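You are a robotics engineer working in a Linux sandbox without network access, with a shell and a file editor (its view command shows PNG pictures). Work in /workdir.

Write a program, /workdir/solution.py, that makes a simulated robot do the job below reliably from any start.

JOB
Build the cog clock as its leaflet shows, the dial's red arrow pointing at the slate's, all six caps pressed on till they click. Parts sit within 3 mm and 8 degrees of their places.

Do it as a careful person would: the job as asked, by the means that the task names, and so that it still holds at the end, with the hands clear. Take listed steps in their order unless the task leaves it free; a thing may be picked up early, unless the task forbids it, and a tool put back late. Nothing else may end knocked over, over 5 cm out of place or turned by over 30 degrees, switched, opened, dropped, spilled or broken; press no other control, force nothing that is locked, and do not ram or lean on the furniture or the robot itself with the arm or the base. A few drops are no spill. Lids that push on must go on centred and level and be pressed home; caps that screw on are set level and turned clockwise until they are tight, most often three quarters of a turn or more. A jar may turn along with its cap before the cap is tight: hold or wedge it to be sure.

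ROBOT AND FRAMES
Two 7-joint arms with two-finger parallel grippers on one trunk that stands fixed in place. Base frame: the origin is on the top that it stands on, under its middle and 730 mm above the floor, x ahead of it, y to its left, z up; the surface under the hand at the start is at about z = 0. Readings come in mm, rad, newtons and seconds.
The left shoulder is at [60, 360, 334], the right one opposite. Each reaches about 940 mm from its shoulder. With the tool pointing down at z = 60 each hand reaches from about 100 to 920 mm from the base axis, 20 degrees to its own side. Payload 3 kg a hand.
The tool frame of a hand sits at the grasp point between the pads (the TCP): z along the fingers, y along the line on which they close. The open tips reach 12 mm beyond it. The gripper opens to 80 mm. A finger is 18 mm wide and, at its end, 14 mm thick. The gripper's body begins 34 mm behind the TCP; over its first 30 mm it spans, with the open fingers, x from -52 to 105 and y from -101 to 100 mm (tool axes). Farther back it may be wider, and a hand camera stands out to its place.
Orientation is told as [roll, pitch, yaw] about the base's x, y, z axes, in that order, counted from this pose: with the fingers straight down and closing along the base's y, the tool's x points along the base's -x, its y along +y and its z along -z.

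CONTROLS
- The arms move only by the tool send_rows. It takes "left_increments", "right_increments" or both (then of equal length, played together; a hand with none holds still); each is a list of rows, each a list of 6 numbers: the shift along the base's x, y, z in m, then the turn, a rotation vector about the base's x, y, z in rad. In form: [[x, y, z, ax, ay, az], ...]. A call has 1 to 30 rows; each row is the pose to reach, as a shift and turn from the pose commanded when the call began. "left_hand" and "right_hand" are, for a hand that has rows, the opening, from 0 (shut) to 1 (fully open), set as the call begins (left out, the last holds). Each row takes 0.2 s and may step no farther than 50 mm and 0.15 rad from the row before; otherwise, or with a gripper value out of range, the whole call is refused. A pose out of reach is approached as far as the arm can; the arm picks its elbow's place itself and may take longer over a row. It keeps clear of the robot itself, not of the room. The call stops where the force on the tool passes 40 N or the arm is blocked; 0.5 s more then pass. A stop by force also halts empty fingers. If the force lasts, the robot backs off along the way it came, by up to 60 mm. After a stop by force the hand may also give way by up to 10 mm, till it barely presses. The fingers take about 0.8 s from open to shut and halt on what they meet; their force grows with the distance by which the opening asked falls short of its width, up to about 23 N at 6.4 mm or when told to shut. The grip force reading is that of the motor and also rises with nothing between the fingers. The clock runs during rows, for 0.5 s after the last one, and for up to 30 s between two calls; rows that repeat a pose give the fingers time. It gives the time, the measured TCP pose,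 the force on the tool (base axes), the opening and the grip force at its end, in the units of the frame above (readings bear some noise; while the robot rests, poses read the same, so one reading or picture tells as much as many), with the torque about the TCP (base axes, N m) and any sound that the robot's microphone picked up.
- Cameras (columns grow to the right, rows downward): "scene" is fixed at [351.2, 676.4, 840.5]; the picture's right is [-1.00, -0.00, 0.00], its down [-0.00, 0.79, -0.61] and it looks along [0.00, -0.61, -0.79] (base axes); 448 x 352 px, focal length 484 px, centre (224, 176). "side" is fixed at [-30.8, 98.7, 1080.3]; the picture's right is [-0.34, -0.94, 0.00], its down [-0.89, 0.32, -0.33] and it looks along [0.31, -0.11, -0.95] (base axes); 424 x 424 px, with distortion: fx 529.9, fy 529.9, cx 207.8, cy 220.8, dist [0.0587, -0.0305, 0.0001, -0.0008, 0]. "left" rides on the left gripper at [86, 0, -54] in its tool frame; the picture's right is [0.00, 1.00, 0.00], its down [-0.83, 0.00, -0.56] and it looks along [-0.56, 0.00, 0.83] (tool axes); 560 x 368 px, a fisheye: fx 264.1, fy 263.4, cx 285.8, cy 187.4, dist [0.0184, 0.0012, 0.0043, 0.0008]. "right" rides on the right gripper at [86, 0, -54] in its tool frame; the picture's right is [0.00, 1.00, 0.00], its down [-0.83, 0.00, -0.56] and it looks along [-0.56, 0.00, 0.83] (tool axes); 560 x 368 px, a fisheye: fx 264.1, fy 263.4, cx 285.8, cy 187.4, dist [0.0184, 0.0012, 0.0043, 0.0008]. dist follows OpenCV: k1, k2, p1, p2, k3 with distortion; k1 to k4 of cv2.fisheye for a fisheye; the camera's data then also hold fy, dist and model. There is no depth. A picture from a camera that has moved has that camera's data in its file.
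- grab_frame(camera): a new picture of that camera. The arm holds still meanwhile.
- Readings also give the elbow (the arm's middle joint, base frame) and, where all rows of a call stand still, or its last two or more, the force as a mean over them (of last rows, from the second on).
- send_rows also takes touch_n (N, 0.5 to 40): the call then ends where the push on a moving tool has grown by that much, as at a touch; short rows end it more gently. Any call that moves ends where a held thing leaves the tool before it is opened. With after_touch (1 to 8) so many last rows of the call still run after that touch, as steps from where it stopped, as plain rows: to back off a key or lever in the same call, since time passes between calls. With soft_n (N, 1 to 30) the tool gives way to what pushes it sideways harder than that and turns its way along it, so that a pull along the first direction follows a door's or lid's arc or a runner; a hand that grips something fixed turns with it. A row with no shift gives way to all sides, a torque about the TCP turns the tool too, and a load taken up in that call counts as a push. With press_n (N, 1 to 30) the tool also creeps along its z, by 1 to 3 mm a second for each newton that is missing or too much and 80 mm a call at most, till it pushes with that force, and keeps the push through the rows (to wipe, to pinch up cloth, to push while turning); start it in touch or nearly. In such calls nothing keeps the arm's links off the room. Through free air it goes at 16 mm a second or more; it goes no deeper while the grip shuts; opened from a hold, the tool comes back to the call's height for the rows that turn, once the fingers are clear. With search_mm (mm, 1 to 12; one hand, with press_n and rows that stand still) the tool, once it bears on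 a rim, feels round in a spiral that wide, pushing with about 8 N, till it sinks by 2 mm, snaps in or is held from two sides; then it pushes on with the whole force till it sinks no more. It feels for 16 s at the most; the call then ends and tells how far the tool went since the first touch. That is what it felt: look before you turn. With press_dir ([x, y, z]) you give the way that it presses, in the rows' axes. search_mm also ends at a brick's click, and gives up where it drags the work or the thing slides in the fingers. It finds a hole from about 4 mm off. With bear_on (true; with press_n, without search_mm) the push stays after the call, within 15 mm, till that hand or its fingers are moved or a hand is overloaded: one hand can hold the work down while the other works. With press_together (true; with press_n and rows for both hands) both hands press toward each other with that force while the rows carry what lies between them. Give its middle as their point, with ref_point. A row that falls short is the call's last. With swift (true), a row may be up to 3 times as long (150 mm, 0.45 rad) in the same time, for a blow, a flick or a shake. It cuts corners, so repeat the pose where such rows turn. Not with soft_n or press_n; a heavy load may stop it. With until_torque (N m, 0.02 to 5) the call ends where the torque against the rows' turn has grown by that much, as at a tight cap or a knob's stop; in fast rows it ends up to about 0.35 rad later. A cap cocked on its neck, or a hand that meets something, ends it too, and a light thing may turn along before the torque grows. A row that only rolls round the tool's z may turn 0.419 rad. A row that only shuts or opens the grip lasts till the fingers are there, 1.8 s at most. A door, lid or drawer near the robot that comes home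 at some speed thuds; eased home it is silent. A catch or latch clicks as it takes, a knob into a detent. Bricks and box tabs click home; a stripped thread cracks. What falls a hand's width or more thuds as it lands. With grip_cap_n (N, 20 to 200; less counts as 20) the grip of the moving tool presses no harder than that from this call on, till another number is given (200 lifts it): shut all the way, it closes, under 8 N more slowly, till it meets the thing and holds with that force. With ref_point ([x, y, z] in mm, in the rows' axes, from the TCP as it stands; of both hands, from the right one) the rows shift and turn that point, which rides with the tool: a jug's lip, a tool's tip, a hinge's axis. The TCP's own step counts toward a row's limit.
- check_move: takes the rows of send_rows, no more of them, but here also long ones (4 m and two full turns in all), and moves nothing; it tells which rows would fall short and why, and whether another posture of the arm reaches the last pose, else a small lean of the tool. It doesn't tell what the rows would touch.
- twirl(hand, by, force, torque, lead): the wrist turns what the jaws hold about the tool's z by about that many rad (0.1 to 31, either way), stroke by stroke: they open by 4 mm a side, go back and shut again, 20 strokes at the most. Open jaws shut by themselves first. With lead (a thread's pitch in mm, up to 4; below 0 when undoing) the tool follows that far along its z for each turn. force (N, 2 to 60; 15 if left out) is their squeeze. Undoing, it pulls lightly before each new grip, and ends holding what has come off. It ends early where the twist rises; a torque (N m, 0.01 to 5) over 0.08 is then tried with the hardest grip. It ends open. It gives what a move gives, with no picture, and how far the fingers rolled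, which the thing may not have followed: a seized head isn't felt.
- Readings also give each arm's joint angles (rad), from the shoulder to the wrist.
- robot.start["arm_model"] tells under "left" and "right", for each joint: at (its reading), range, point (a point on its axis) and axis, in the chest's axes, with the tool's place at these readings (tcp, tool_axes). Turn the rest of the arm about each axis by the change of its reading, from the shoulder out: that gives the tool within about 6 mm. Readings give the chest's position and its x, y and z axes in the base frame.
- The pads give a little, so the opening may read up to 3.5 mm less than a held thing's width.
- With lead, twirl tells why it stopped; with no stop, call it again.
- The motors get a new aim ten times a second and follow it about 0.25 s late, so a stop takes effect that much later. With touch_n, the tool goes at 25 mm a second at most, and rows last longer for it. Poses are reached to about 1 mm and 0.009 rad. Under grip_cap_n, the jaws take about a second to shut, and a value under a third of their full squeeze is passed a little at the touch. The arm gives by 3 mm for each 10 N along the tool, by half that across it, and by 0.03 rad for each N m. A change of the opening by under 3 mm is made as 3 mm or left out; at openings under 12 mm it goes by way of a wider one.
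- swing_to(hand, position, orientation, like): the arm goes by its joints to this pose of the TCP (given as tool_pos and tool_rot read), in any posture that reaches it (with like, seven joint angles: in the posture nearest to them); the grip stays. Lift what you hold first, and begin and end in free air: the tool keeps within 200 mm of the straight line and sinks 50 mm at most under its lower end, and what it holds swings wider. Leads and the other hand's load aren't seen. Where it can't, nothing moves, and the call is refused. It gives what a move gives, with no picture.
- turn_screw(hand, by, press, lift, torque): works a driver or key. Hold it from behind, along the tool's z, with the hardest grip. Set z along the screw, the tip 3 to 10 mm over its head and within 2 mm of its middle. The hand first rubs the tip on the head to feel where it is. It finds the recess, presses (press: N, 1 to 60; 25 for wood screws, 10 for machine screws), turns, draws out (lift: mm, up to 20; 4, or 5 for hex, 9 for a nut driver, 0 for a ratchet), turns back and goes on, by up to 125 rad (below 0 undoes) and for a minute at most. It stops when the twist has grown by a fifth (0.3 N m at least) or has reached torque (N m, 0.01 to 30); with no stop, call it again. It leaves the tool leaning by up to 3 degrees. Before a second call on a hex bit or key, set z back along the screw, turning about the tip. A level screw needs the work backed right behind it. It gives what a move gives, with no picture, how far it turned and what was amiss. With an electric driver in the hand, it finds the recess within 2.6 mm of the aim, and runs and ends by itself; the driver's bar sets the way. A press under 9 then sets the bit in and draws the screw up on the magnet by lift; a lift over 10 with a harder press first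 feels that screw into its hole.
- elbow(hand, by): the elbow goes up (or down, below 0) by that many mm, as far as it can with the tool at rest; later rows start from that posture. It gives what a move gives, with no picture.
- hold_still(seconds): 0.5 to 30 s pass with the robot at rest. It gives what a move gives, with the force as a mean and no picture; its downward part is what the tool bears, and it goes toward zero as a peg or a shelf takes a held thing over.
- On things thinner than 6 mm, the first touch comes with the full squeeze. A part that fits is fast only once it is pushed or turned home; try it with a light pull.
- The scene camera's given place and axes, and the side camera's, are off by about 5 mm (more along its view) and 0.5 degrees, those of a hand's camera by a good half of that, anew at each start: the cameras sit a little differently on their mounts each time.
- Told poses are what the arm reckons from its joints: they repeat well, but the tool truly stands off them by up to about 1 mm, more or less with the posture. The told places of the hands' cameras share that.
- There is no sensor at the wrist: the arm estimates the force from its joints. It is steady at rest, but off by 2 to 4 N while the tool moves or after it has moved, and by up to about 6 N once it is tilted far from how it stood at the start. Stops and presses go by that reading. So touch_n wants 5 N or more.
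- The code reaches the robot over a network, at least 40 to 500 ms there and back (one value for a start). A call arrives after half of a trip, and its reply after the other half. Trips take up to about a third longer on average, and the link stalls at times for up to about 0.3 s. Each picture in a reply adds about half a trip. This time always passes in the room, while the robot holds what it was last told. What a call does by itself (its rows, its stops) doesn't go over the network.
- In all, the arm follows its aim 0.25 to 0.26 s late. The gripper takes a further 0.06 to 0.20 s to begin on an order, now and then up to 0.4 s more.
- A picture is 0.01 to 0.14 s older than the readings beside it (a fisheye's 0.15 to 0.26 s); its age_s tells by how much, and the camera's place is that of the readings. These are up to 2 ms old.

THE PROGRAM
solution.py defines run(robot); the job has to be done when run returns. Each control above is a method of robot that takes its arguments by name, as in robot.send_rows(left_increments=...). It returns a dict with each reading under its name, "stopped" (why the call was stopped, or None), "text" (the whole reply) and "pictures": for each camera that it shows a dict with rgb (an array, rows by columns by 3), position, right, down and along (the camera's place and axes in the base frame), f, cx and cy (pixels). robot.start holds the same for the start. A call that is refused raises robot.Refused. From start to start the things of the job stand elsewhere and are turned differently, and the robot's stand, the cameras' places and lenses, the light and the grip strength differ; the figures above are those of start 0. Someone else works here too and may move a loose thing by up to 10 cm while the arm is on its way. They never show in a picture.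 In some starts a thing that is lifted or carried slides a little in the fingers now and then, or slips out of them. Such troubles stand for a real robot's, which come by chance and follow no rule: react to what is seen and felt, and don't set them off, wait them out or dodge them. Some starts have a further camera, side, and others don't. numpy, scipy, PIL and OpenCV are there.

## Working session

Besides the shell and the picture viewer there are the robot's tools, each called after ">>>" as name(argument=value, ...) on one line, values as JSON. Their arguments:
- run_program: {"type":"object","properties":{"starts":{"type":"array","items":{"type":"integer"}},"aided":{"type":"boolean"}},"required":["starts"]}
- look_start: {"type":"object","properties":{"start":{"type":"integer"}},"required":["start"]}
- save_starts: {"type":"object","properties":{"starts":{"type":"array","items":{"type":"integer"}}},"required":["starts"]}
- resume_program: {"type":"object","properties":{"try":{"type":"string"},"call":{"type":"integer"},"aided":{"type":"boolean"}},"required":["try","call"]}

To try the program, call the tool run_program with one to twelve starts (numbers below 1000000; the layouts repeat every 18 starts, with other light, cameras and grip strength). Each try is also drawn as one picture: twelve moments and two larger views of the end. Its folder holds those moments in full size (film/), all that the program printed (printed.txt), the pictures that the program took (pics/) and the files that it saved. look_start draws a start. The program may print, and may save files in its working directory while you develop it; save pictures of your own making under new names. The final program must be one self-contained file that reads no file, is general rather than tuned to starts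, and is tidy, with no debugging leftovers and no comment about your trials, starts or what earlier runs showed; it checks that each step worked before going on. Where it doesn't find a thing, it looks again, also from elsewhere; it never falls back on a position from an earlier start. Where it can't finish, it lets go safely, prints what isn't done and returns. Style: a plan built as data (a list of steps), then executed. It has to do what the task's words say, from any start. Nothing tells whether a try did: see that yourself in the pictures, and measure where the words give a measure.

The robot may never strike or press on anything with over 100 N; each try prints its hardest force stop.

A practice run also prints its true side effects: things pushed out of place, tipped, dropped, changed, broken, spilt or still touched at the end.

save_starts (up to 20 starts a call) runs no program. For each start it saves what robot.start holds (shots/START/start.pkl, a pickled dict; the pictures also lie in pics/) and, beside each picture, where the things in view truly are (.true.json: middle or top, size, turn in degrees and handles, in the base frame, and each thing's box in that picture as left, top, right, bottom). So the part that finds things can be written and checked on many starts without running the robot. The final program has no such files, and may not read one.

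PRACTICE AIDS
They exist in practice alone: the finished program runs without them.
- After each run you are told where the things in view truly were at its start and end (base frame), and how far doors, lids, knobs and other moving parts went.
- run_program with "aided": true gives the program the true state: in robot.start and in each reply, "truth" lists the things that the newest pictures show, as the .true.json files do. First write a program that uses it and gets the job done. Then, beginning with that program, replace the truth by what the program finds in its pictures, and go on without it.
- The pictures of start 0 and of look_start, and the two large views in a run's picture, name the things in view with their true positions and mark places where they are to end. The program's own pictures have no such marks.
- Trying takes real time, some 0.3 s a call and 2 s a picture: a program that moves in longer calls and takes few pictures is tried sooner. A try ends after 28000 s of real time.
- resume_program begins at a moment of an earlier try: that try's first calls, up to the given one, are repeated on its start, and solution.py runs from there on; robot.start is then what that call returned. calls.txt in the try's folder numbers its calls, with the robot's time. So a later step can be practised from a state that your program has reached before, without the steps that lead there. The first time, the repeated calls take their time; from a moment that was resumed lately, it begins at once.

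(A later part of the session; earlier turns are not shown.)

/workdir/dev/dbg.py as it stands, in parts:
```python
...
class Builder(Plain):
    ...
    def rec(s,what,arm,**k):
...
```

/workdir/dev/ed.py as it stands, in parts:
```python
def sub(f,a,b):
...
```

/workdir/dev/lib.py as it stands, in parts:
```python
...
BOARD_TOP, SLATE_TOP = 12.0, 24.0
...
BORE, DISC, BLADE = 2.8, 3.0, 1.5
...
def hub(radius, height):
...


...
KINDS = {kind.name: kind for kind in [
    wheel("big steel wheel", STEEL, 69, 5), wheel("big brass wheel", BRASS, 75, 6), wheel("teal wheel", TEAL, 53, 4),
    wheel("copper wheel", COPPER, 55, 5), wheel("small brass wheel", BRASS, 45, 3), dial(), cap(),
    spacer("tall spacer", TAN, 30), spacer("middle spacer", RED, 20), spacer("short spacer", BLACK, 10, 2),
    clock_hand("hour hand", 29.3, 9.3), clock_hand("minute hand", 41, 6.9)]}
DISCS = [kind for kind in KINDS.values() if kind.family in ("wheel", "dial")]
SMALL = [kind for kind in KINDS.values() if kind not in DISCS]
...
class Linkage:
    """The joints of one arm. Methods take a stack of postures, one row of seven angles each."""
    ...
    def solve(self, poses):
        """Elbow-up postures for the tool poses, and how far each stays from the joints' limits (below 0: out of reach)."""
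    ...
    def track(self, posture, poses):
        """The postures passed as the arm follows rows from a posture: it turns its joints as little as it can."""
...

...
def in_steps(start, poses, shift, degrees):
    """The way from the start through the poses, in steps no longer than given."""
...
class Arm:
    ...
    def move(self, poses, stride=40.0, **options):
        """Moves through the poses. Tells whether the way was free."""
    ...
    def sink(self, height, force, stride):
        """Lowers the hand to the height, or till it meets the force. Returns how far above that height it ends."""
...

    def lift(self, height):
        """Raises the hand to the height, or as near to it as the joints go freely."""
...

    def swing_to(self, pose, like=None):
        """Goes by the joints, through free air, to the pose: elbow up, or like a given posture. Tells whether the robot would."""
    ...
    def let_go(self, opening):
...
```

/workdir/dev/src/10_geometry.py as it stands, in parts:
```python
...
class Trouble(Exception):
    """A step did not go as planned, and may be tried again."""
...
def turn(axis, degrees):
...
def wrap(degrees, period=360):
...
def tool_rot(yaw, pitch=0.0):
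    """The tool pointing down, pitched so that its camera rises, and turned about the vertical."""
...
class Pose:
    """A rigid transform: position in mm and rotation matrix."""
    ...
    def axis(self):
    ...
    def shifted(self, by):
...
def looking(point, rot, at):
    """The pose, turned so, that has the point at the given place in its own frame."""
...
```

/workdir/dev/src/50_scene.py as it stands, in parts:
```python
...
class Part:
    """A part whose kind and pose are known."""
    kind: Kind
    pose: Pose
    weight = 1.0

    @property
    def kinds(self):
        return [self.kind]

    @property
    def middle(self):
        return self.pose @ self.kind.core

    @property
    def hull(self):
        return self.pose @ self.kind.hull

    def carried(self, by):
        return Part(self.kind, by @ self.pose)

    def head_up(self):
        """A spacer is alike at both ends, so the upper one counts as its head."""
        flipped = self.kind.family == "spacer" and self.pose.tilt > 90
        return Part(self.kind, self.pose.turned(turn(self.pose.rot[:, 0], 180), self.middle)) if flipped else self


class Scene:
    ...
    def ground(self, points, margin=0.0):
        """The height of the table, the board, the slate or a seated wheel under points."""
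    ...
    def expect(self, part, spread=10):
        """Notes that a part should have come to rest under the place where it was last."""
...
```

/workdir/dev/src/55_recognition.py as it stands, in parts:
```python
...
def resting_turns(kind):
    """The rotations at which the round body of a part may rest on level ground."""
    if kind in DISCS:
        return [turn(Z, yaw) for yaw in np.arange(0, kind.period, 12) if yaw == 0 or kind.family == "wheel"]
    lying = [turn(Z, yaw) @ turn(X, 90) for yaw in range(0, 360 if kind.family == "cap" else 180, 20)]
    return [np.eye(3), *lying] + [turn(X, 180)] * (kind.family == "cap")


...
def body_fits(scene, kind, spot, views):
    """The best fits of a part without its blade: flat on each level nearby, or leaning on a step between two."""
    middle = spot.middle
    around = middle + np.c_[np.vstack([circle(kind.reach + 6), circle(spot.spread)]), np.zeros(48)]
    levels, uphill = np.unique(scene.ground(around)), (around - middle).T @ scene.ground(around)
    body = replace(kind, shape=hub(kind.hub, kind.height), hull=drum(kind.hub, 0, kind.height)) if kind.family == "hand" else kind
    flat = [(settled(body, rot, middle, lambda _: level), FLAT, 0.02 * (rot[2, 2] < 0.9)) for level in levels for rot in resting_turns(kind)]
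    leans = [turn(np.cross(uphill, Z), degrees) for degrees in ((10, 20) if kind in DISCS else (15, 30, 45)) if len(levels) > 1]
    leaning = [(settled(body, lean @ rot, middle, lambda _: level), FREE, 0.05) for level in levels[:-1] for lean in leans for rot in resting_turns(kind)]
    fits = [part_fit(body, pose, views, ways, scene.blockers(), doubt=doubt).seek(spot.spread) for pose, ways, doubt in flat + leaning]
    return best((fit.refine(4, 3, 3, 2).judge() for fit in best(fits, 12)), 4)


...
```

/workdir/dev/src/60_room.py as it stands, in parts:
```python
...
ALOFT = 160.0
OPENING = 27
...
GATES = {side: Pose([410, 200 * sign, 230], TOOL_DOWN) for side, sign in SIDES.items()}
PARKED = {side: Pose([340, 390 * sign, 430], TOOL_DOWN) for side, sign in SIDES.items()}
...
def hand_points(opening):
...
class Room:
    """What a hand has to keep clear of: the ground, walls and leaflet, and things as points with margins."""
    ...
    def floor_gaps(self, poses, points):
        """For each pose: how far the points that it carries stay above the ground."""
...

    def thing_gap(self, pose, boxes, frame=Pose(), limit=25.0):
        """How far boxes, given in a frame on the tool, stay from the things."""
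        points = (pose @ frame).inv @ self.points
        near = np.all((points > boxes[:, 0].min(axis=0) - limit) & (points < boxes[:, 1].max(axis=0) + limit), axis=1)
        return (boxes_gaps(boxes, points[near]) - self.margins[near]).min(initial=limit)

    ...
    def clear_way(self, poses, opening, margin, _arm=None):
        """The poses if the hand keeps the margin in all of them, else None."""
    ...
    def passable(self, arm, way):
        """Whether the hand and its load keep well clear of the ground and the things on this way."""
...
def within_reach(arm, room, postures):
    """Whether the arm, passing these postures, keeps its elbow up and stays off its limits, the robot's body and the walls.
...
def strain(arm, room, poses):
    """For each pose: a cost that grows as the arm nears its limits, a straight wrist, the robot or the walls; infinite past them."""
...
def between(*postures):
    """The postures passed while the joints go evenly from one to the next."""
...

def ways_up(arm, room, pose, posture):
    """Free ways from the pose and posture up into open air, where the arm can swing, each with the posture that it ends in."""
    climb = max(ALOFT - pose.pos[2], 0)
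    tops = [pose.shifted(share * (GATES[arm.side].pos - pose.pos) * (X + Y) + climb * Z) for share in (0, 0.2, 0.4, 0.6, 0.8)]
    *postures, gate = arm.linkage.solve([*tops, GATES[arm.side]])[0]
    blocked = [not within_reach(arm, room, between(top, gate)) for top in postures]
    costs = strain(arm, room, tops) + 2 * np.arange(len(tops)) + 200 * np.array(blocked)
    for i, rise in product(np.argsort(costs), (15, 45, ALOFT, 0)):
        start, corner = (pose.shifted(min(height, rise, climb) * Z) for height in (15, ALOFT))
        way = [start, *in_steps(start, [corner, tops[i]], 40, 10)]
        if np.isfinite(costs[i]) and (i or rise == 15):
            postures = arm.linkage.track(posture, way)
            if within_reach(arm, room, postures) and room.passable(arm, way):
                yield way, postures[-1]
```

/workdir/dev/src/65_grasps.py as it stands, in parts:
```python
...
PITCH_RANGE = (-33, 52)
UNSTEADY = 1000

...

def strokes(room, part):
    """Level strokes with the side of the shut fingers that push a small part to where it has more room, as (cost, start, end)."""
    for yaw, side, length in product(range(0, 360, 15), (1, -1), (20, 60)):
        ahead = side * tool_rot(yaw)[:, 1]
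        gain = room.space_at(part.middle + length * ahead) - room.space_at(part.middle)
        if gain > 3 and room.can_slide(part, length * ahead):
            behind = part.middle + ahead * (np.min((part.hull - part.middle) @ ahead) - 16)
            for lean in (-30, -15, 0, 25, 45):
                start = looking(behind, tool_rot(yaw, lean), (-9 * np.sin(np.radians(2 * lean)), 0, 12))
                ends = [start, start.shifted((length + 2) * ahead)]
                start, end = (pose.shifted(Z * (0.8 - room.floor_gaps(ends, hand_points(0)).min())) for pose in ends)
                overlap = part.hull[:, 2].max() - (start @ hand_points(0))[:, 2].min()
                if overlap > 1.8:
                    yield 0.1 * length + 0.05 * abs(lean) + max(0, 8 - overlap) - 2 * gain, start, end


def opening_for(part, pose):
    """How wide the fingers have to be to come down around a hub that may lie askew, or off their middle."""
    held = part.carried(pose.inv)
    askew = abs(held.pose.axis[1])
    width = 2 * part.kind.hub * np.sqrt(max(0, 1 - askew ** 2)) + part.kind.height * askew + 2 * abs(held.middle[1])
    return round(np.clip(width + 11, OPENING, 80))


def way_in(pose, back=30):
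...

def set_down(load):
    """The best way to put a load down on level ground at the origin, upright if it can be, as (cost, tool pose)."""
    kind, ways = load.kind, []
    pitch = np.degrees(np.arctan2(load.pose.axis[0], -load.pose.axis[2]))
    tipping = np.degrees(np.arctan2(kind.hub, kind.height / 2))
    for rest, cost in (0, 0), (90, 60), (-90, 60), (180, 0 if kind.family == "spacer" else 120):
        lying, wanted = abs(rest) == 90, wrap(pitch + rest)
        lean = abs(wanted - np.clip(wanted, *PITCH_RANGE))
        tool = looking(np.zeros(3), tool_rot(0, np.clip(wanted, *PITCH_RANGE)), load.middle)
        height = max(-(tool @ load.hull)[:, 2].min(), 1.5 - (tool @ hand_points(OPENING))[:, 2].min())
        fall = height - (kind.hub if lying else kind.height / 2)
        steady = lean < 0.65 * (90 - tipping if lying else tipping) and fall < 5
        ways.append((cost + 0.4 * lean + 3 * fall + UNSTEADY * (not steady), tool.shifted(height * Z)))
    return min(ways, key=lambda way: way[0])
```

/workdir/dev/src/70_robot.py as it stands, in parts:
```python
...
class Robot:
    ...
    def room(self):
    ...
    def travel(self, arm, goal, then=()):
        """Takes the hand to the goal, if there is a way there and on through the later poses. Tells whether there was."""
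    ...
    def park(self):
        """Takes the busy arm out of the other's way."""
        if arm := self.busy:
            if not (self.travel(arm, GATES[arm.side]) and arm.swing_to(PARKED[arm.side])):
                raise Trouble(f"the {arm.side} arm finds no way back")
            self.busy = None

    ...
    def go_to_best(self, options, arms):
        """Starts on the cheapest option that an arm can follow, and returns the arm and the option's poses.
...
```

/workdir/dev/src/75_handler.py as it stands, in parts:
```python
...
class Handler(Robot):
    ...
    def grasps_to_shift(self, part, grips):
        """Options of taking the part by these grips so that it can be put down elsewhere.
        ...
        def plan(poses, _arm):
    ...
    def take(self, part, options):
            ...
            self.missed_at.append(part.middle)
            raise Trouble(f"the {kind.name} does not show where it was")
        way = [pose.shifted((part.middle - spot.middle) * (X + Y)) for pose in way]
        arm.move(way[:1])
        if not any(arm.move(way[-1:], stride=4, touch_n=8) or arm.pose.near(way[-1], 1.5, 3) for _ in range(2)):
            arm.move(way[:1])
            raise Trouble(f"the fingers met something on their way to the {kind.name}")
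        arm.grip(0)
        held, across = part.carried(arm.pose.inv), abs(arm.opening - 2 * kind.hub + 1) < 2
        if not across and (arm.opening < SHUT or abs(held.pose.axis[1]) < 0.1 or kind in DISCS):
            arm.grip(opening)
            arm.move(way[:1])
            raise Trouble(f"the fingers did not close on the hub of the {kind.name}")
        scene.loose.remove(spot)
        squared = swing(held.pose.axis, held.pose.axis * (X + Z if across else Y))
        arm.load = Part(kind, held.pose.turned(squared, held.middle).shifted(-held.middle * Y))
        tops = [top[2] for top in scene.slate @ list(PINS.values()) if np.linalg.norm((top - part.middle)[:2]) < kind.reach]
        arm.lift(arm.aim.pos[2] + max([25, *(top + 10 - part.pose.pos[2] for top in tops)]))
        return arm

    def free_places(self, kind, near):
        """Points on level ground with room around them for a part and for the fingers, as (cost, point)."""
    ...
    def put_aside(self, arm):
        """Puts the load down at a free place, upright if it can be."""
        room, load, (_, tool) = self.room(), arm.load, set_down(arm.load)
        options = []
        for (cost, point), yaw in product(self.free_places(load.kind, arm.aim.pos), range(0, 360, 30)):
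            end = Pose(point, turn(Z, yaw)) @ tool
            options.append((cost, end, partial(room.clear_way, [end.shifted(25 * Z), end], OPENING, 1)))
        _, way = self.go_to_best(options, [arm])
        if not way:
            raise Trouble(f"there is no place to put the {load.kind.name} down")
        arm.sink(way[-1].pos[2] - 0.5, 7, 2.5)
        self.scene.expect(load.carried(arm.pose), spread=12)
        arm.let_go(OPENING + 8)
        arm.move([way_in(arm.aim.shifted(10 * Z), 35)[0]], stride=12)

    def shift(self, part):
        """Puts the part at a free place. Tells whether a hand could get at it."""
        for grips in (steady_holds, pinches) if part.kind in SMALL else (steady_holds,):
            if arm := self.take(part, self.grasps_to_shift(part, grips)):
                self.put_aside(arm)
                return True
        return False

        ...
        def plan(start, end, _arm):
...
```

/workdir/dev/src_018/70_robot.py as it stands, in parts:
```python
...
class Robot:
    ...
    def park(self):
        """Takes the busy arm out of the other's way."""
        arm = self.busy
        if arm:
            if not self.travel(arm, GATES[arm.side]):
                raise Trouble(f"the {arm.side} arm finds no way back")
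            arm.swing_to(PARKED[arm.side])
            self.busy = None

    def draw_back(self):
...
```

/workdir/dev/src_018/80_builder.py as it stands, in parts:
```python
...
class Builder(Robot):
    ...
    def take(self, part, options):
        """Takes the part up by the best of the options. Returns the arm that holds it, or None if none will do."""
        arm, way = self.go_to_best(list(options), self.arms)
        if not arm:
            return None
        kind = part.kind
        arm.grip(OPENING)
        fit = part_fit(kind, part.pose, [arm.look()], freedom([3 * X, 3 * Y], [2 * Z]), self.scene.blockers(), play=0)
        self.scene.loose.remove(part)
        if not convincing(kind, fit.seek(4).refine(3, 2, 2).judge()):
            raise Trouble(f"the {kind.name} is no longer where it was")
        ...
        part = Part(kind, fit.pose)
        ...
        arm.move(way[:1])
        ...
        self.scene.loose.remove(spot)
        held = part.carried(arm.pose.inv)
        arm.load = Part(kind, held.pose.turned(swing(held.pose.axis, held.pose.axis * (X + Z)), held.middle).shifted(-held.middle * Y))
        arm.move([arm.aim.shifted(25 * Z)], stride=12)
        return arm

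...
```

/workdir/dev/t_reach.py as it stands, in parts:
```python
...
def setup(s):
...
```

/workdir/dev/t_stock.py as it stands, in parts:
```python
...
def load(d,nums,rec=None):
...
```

```bash
cd /workdir && cat > /tmp/e.py <<'EOF'
from ed import *
# no blind swings
between('60_room.py','def ways_up(arm',None,'''def ways_up(arm, room, pose, posture):
    """Free ways from the pose and posture up to where the arm can swing to its gate, each with the posture that it ends in."""
    climb = max(ALOFT - pose.pos[2], 0)
    tops = [pose.shifted(share * (GATES[arm.side].pos - pose.pos) * (X + Y) + climb * Z) for share in (0, 0.2, 0.4, 0.6, 0.8)]
    costs, gate = strain(arm, room, tops) + 2 * np.arange(len(tops)), arm.linkage.solve([GATES[arm.side]])[0][0]
    for i, rise in product(np.argsort(costs), (15, 45, ALOFT, 0)):
        start, corner = (pose.shifted(min(height, rise, climb) * Z) for height in (15, ALOFT))
        way = [start, *in_steps(start, [corner, tops[i]], 40, 10)]
        if np.isfinite(costs[i]) and (i or rise == 15):
            postures = arm.linkage.track(posture, way)
            if all(within_reach(arm, room, leg) for leg in (postures, between(postures[-1], gate))) and room.passable(arm, way):
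                yield way, postures[-1]
''')
sub('70_robot.py','''            if not (self.travel(arm, GATES[arm.side]) and arm.swing_to(PARKED[arm.side])):
''','''            if not self.travel(arm, GATES[arm.side]):
                arm.lift(ALOFT)
                arm.swing_to(GATES[arm.side])
            if not arm.swing_to(PARKED[arm.side]):
''')
# overturned discs
sub('55_recognition.py','''        return [turn(Z, yaw) for yaw in np.arange(0, kind.period, 12) if yaw == 0 or kind.family == "wheel"]''',
'''        yaws = np.arange(0, kind.period, 12) if kind.family == "wheel" else [0]
        return [turn(Z, yaw) @ turn(X, flip) for yaw in yaws for flip in (0, 180)]''')
sub('55_recognition.py','''for level in levels[:-1] for lean in leans for rot in resting_turns(kind)]''','''
               for level in levels[:-1] for lean in leans for rot in resting_turns(kind) if rot[2, 2] > 0 or kind in SMALL]''')
sub('50_scene.py','''    def carried(self, by):''','''    @property
    def overturned(self):
        """Whether it is a wheel or dial that stands on its hub."""
        return self.kind in DISCS and self.pose.tilt > 90

    def carried(self, by):''')
sub('65_grasps.py','''def strokes(room, part):''','''def rim_holds(room, part, spacing):
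    """For each turn of the tool: holds across the rim of an overturned wheel or dial, best leaning far enough to right it."""
    chord = 0 if part.kind.reach < 38 else 32
    for yaw, (cost, lean) in product(range(0, 360, spacing), [(0, -34), (5, -30), (100, 0)]):
        grip = part.pose @ (DISC / 2 * Z) - chord * turn(Z, yaw) @ X
        poses = [looking(grip, tool_rot(yaw, lean), (0, 0, z)) for z in np.arange(3, 10)]
        floors = room.floor_gaps(poses, hand_points(80))
        yield [(cost + i, pose) for i, (pose, floor) in enumerate(zip(poses, floors)) if floor > 1]


def strokes(room, part):''')
sub('65_grasps.py','''    """How wide the fingers have to be to come down around a hub that may lie askew, or off their middle."""
''','''    """How wide the fingers have to be to come down around a rim, or a hub that may lie askew or off their middle."""
    if part.overturned:
        return round(min(2 * part.kind.reach + 11, 80))
''')
between('65_grasps.py','def set_down(load):',None,'''def grounded(load, pitch):
    """The tool at this pitch, with its load's middle over the origin, as low as it goes on level ground."""
    tool = looking(np.zeros(3), tool_rot(0, pitch), load.middle)
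    return tool.shifted(Z * max(-(tool @ load.hull)[:, 2].min(), 1.5 - (tool @ hand_points(OPENING))[:, 2].min()))


def set_down(load):
    """The best way to put a load down on level ground at the origin, upright if it can be, as (cost, tool pose).

    An overturned wheel is stood on its rim, leaning so that it topples onto its foot.
    """
    kind, ways = load.kind, []
    pitch = np.degrees(np.arctan2(load.pose.axis[0], -load.pose.axis[2]))
    if kind in DISCS and 100 < pitch < 155:
        return 0, grounded(load, pitch - TOPPLING)
    tipping = np.degrees(np.arctan2(kind.hub, kind.height / 2))
    for rest, cost in (0, 0), (90, 60), (-90, 60), (180, 0 if kind.family == "spacer" else 120):
        lying, wanted = abs(rest) == 90, wrap(pitch + rest)
        lean, tool = abs(wanted - np.clip(wanted, *PITCH_RANGE)), grounded(load, np.clip(wanted, *PITCH_RANGE))
        fall = (tool @ load.middle)[2] - (kind.hub if lying else kind.height / 2)
        steady = lean < 0.65 * (90 - tipping if lying else tipping) and fall < 5
        ways.append((cost + 0.4 * lean + 3 * fall + UNSTEADY * (not steady), tool))
    return min(ways, key=lambda way: way[0])
''')
sub('65_grasps.py','UNSTEADY = 1000','TOPPLING = 68\nUNSTEADY = 1000')
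sub('75_handler.py','''        held, across = part.carried(arm.pose.inv), abs(arm.opening - 2 * kind.hub + 1) < 2
''','''        held = part.carried(arm.pose.inv)
        across = arm.opening > 35 if part.overturned else abs(arm.opening - 2 * kind.hub + 1) < 2
''')
sub('75_handler.py','the fingers did not close on the hub of the {kind.name}','the fingers did not close squarely on the {kind.name}')
sub('75_handler.py','''        for grips in (steady_holds, pinches) if part.kind in SMALL else (steady_holds,):''','''        for grips in [rim_holds] if part.overturned else [steady_holds] if part.kind in DISCS else [steady_holds, pinches]:''')
between('75_handler.py','''        room, load, (_, tool) = self.room()''','''    def shift(self''','''        def plan(end, _arm):
            return room.clear_way([end.shifted(25 * Z), end], opening, 1) if room.arm_gap(arm, end) > 8 else None

        room, load, (_, tool), opening = self.room(), arm.load, set_down(arm.load), round(min(arm.opening + 20, 80))
        options = []
        for (cost, point), yaw in product(self.free_places(load.kind, arm.aim.pos), range(0, 360, 30)):
            end = Pose(point, turn(Z, yaw)) @ tool
            options.append((cost, end, partial(plan, end)))
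        _, way = self.go_to_best(options, [arm])
        if not way:
            raise Trouble(f"there is no place to put the {load.kind.name} down")
        arm.sink(way[-1].pos[2] - 0.5, 7, 2.5)
        part = load.carried(arm.pose)
        self.scene.expect(part, spread=12 if part.pose.tilt < 45 else 30)
        arm.let_go(opening)
        arm.move([way_in(arm.aim.shifted(10 * Z), max(35, load.kind.reach + 15))[0]], stride=12)

''')
sub('60_room.py','''    def thing_gap(self''','''    def arm_gap(self, arm, pose):
        """How far the arm stays from the board and the things, with its hand at the pose."""
        balls = arm.linkage.balls(arm.linkage.solve([pose])[0])[0]
        return np.min(np.minimum(cdist(balls, self.points).min(axis=1), balls[:, 2] - BOARD_TOP) - Linkage.RADII)

    def thing_gap(self''')
EOF
PYTHONPATH=/workdir/dev python /tmp/e.py && python dev/build.py dev/dbg.py && cd dev && cat > t_picks.py <<'EOF'
from t_reach import *
import glob
def first(b,room,opts):
    best=[]
    for arm in b.arms if opts else ():
        arm.aim=GATES[arm.side]; arm.opening=80; c=strain(arm,room,[o[1] for o in opts])+[o[0] for o in opts]; n=0
        for i in np.argsort(c):
            if not np.isfinite(c[i]) or n>30: break
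            w=opts[i][2](arm)
            if w and np.isfinite(strain(arm,room,[*w,w[-1].shifted(25*Z)])).all():
                n+=1; q=arm.linkage.solve(w[:1])[0][0]
                if next(ways_up(arm,room,w[0],q),None): best.append(f"{arm.side[0]} c{c[i]:.0f} n{n} j1 {q[0]:.1f}"); break
        else: n=-n
        if not best or best[-1][0]!=arm.side[0]: best.append(f"{arm.side[0]} - n{n}")
    return ' | '.join(best)
def job(a):
    s,name,pose=a; b,sc,spots=setup(s); part=Part(KINDS[name],Pose(*pose)); sc.loose=[part]; t=time.time()
    return f"{s} {name} {part.middle} "+first(b,Room(sc),list(b.grasps_to_shift(part,steady_holds)))+f" {time.time()-t:.0f}s"
if __name__=='__main__':
    from multiprocessing import Pool
    J={}
    for d in glob.glob('/workdir/runs/02[5-9]_*')+glob.glob('/workdir/runs/03*'):
        if not os.path.exists(d+'/rec.pkl'): continue
        s=int(d.split('start')[1])%18
        for r in pickle.load(open(d+'/rec.pkl','rb')):
            if r['what']=='take' and r['part'][1][0][0]<115: J[s,*np.round(r['part'][1][0][:2]/20)]=(s,*r['part'])
    for t in Pool(2).imap(job,[J[k] for k in sorted(J)]): print(t)
EOF
timeout 570 python t_picks.py
```

```text
1 cap [  56. -169.    6.] l c32 n1 j1 1.2 | r c32 n1 j1 1.0 12s
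1 cap [ 64. 158.   6.] l c32 n1 j1 0.9 | r c34 n1 j1 1.3 12s
2 cap [  81. -227.    6.] l c25 n1 j1 1.1 | r c39 n1 j1 1.1 13s
2 cap [79. 60.  6.] l c37 n1 j1 1.0 | r c37 n1 j1 1.2 13s
4 cap [ 60. 245.   6.] l c62 n1 j1 1.2 | r - n0 12s
4 cap [ 95. 171.   6.] l c17 n1 j1 1.0 | r c14 n1 j1 1.3 12s
5 cap [  55. -145.    6.] l c44 n1 j1 1.3 | r c41 n1 j1 0.9 12s
6 cap [  57. -203.    6.] l c77 n1 j1 1.2 | r c39 n1 j1 1.1 12s
8 cap [  6. 238.   6.] l - n5 | r - n0 10s
8 hour hand [  42. -226.    4.] l - n0 | r c103 n4 j1 1.3 7s
8 cap [ 38. 199.   6.] l c45 n1 j1 1.2 | r c67 n1 j1 1.1 9s
8 cap [  77. -104.    6.] l c13 n1 j1 1.4 | r c20 n1 j1 1.2 8s
8 tall spacer [ 91. 204.  15.] l c16 n1 j1 1.0 | r c12 n1 j1 1.1 25s
9 cap [-29. 112.   6.] l - n31 | r - n0 11s
9 cap [-23. 207.   6.] l - n31 | r - n0 14s
9 cap [  52. -127.    6.] l c22 n1 j1 1.3 | r c40 n1 j1 1.1 12s
9 cap [ 62. 161.   6.] l c60 n1 j1 1.1 | r c36 n1 j1 1.3 12s
9 tall spacer [103. 169.  15.] l c15 n1 j1 0.8 | r c9 n1 j1 1.3 28s
12 cap [107.  37.   6.] l c43 n1 j1 1.0 | r c43 n1 j1 1.3 12s
13 short spacer [98. 60.  5.] l c27 n1 j1 1.0 | r c34 n1 j1 1.1 10s
```

```bash
cd /workdir && wc -l dev/src/*.py && cat dev/src/60_room.py
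```

```text
   127 dev/src/10_geometry.py
    78 dev/src/20_shapes.py
   137 dev/src/25_catalogue.py
   290 dev/src/30_vision.py
   195 dev/src/40_linkage.py
   260 dev/src/50_scene.py
    68 dev/src/55_recognition.py
   189 dev/src/60_room.py
   126 dev/src/65_grasps.py
   130 dev/src/70_robot.py
   176 dev/src/75_handler.py
   238 dev/src/80_builder.py
    38 dev/src/90_plan.py
  2052 total
# ---------------------------------------------------------------- keeping clear

ALOFT = 160.0
OPENING = 27
SLACK = 0.02
GATES = {side: Pose([410, 200 * sign, 230], TOOL_DOWN) for side, sign in SIDES.items()}
PARKED = {side: Pose([340, 390 * sign, 430], TOOL_DOWN) for side, sign in SIDES.items()}


def hand_boxes(opening, berth=0.0):
    """The fingers and the body of the hand, the body widened by the berth."""
    return np.array(finger_boxes(opening) + [(low - berth * (X + Y), high + berth * (X + Y)) for low, high in BODY_BOXES])


def boxes_gaps(boxes, points):
    """How far each point lies outside all of the boxes."""
    beyond = np.maximum(boxes[:, 0] - points[:, None], points[:, None] - boxes[:, 1])
    return (np.linalg.norm(np.maximum(beyond, 0), axis=-1) + np.minimum(beyond.max(axis=-1), 0)).min(axis=1)


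def box_points(boxes, spacing):
    """Points along the edges of boxes."""
    points = []
    for low, high in boxes:
        lattice = np.array(list(product(*(np.linspace(a, b, int((b - a) / spacing) + 2) for a, b in zip(low, high)))))
        points.append(lattice[((lattice == low) | (lattice == high)).sum(axis=1) >= 2])
    return np.vstack(points)


@cache
def hand_points(opening):
    return box_points(hand_boxes(opening), 45)


def placed(poses, points):
    """The points as each of the poses carries them."""
    return np.einsum("nij,kj->nki", [pose.rot for pose in poses], points) + np.array([pose.pos for pose in poses])[:, None]


def solids_gap(solids, points):
    return np.min([solid.distance(pose.inv @ points) for solid, pose in solids], axis=0)


def outline_points(pose, half):
    corners = np.c_[half * [[1, 1], [-1, 1], [-1, -1], [1, -1]], [0] * 4]
    return pose @ np.vstack([np.linspace(a, b, int(np.linalg.norm(b - a) / 6)) for a, b in zip(corners, np.roll(corners, 1, axis=0))])


class Room:
    """What a hand has to keep clear of: the ground, walls and leaflet, and things as points with margins."""

    def __init__(self, scene, aim=None, ignored=None):
        self.ground = scene.ground
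        face = np.array([-np.sin(np.radians(LEAFLET_LEAN)), 0, np.cos(np.radians(LEAFLET_LEAN))])
        low, high = scene.leaflet_span
        leaflet = Solid([face, Z, -Y, Y], [6 * face, LEAFLET_TOP * Z, (low - 10) * Y, (high + 10) * Y])
        walls = [Solid([Y], [scene.table_low[1] * Y]), Solid([-X], [scene.table_high[0] * X])]
        self.solids = [(leaflet, scene.leaflet)] + [(wall, scene.board) for wall in walls]
        pins = np.vstack([np.linspace([x, y, 0], [x, y, height], height // 4) for x, y, height in PINS.values()])
        clouds = [(outline_points(scene.board, scene.board_half + 1), 0), (outline_points(scene.slate, SLATE_HALF + 1), 0),
                  (scene.slate @ (pins - 2.5 * Z), 2.5), *((part.hull, 0) for part in scene.built),
                  *((thing.hull, 0 if thing is aim else 1.5) for thing in scene.loose if thing is not ignored)]
        self.points = np.vstack([points for points, _ in clouds])
        self.margins = np.concatenate([[margin] * len(points) for points, margin in clouds])

    def floor_gaps(self, poses, points):
        """For each pose: how far the points that it carries stay above the ground."""
        points = placed(poses, points)
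        return (points[..., 2] - self.ground(points, 1.5)).min(axis=1)

    def wall_gaps(self, poses, balls):
        """For each pose: how far the hand and the balls of the arm stay from the walls and the leaflet; fingers may come nearer."""
        hand = (solids_gap(self.solids, placed(poses, hand_points(80))) + 12 * (hand_points(80)[:, 2] > -30)).min(axis=1)
        return np.minimum(hand, (solids_gap(self.solids, balls) - Linkage.RADII).min(axis=1))

    def arm_gap(self, arm, pose):
        """How far the arm stays from the board and the things, with its hand at the pose."""
        balls = arm.linkage.balls(arm.linkage.solve([pose])[0])[0]
        return np.min(np.minimum(cdist(balls, self.points).min(axis=1), balls[:, 2] - BOARD_TOP) - Linkage.RADII)

    def thing_gap(self, pose, boxes, frame=Pose(), limit=25.0):
        """How far boxes, given in a frame on the tool, stay from the things."""
        points = (pose @ frame).inv @ self.points
        near = np.all((points > boxes[:, 0].min(axis=0) - limit) & (points < boxes[:, 1].max(axis=0) + limit), axis=1)
        return (boxes_gaps(boxes, points[near]) - self.margins[near]).min(initial=limit)

    def gap(self, poses, opening, load=None):
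        """How far the hand, and the load in it, stay from the ground and the things in all of these poses."""
        gaps = [self.floor_gaps(poses, hand_points(opening)).min()] + [self.thing_gap(pose, hand_boxes(opening, 4)) for pose in poses]
        if load:
            box = np.array([[load.kind.hull.min(axis=0), load.kind.hull.max(axis=0)]])
            gaps += [self.floor_gaps(poses, load.hull[::5]).min()] + [self.thing_gap(pose, box, load.pose) for pose in poses]
        return min(gaps)

    def clear_way(self, poses, opening, margin, _arm=None):
        """The poses if the hand keeps the margin in all of them, else None."""
        return poses if all(self.gap([pose], opening) > margin for pose in reversed(poses)) else None

    def can_slide(self, part, shift):
        """Whether a small part can slide so far and come no nearer to a thing or an edge."""
        gaps = cdist(np.linspace(part.middle, part.middle + shift, 21)[:, :2], self.points[:, :2]).min(axis=1)
        return gaps.min() >= min(gaps[0] - 0.5, part.kind.hub + 6)

    def space_at(self, point):
        """A measure of how well a hand gets at a part there: by its distance from things and edges, and from what is tall."""
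        near = np.linalg.norm((self.points - point)[:, :2], axis=1).min()
        return min(near, 28) + 0.2 * min(solids_gap(ROBOT_BLOCKERS + self.solids, point), 150)

    def passable(self, arm, way):
        """Whether the hand and its load keep well clear of the ground and the things on this way."""
        return self.gap([way[0], *in_steps(way[0], way, 12, 6)], round(arm.opening), arm.load) > 8


def body_gaps(arm, poses, postures):
    """For each pose: how much room the hand and the arm have to spare from the post, the pedestals and the other shoulder.

    Round each pedestal the robot keeps a berth of its own for the hand.
    """
    hand, balls = placed(poses, hand_points(OPENING)), arm.linkage.balls(postures)
    points, radii = np.hstack([hand, balls]), np.r_[[0] * hand.shape[1], Linkage.RADII]
    shoulder = np.linalg.norm(np.maximum(np.abs(points - arm.linkage.points[0] * [1, -1, 1]) - 70 * Y, 0), axis=2) - 58
    berth = np.hypot(hand[..., 0] - 60, np.abs(hand[..., 1]) - 360) - np.interp(hand[..., 2], (10, 45, 150, 200), (88, 101, 101, 90))
    return np.hstack([np.minimum(solids_gap(POST, points), shoulder) - radii - 14, berth, 2 * solids_gap(PEDESTALS, hand) - 14,
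                      solids_gap(PEDESTALS, balls[:, 4:]) - Linkage.RADII[4:]]).min(axis=1)


def within_reach(arm, room, postures):
    """Whether the arm, passing these postures, keeps its elbow up and stays off its limits, the robot's body and the walls.

    It may leave a tight place, but not go farther into it.
    """
    poses, slack, swivel = arm.linkage.poses(postures), arm.linkage.slack(postures), np.abs(postures[:, 2])
    body = body_gaps(arm, poses, postures)
    walls = room.wall_gaps(poses, arm.linkage.balls(postures)) if room else [np.inf]
    return (slack.min() >= np.clip(slack[0] - 0.003, 0, SLACK) and swivel.max() < max(0.9, swivel[0] + 0.2)
            and min(body) > min(5, body[0]) - 2 and min(walls) > min(6, walls[0]) - 2)


def strain(arm, room, poses):
    """For each pose: a cost that grows as the arm nears its limits, a straight wrist, the robot or the walls; infinite past them."""
    postures, slack = arm.linkage.solve(poses)
    body, walls = body_gaps(arm, poses, postures), room.wall_gaps(poses, arm.linkage.balls(postures))
    cost = (np.interp(slack, (0, 0.12, 0.28), (100, 19, 0)) + np.interp(postures[:, 5], (0.2, 0.45), (15, 0))
            + np.interp(body, (-8, 4, 20), (100, 16, 0)) + np.maximum(30 - walls, 0))
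    return np.where((slack > SLACK) & (body > -8) & (walls > 8), cost, np.inf)


def between(*postures):
    """The postures passed while the joints go evenly from one to the next."""
    return np.vstack([np.linspace(a, b, int(np.abs(b - a).max() / 0.1) + 2) for a, b in zip(postures, postures[1:])])


def crossings(arm, goal):
    """Ways to the goal as the joints would swing: directly, with both ends drawn away from the robot, and by the middle."""
    leave, enter = (pose.shifted(X * max(0, np.interp(pose.pos[1] * SIDES[arm.side], (130, 300), (300, 380)) - pose.pos[0]))
                    for pose in (arm.aim, goal))
    end, first, last, middle = arm.linkage.solve([goal, leave, enter, Pose([400, 100 * SIDES[arm.side], 220], TOOL_DOWN)])[0]
    first[6] = arm.posture[6] + wrap(first[6] - arm.posture[6], 2 * np.pi)
    middle[6] = (first[6] + last[6]) / 2
    for start, via, finish in (arm.aim, [arm.posture, end], goal), (leave, [first, last], enter), (leave, [first, middle, last], enter):
        yield [arm.aim, *in_steps(arm.aim, [start, *arm.linkage.poses(between(*via))[1:-1], finish, goal], 50, 10)]


def low_ways(arm, room, goal, then):
    """Free ways to the goal and on, each as low as it can be: up to some height, by a ramp or straight, across, and down."""
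    for across, (rise, slope) in product(crossings(arm, goal), ((15, 0.5), (15, 100), (0, 0.3))):
        run = np.cumsum([0] + [np.linalg.norm((b.pos - a.pos)[:2]) for a, b in zip(across, across[1:])])
        line = np.linspace(arm.aim.pos[2], goal.pos[2], len(across))
        ceiling = np.minimum(line[0] + rise + slope * (run + 3), line[-1] + 15 + max(slope, 0.5) * (run[-1] - run + 3))
        for floor in [0] + [height for height in (50, 70, 90, 110, 130, 160, 200, 260) if height > line.min()]:
            way = [Pose([*pose.pos[:2], z], pose.rot) for pose, z in zip(across, np.minimum(np.maximum(line, floor), ceiling))]
            if room is None or room.passable(arm, way):
                if within_reach(arm, room, arm.linkage.track(arm.posture, in_steps(arm.aim, [*way, goal, *then], 40, 10))):
                    yield way
                    break


def ways_up(arm, room, pose, posture):
    """Free ways from the pose and posture up to where the arm can swing to its gate, each with the posture that it ends in."""
    climb = max(ALOFT - pose.pos[2], 0)
    tops = [pose.shifted(share * (GATES[arm.side].pos - pose.pos) * (X + Y) + climb * Z) for share in (0, 0.2, 0.4, 0.6, 0.8)]
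    costs, gate = strain(arm, room, tops) + 2 * np.arange(len(tops)), arm.linkage.solve([GATES[arm.side]])[0][0]
    for i, rise in product(np.argsort(costs), (15, 45, ALOFT, 0)):
        start, corner = (pose.shifted(min(height, rise, climb) * Z) for height in (15, ALOFT))
        way = [start, *in_steps(start, [corner, tops[i]], 40, 10)]
        if np.isfinite(costs[i]) and (i or rise == 15):
            postures = arm.linkage.track(posture, way)
            if all(within_reach(arm, room, leg) for leg in (postures, between(postures[-1], gate))) and room.passable(arm, way):
                yield way, postures[-1]
```

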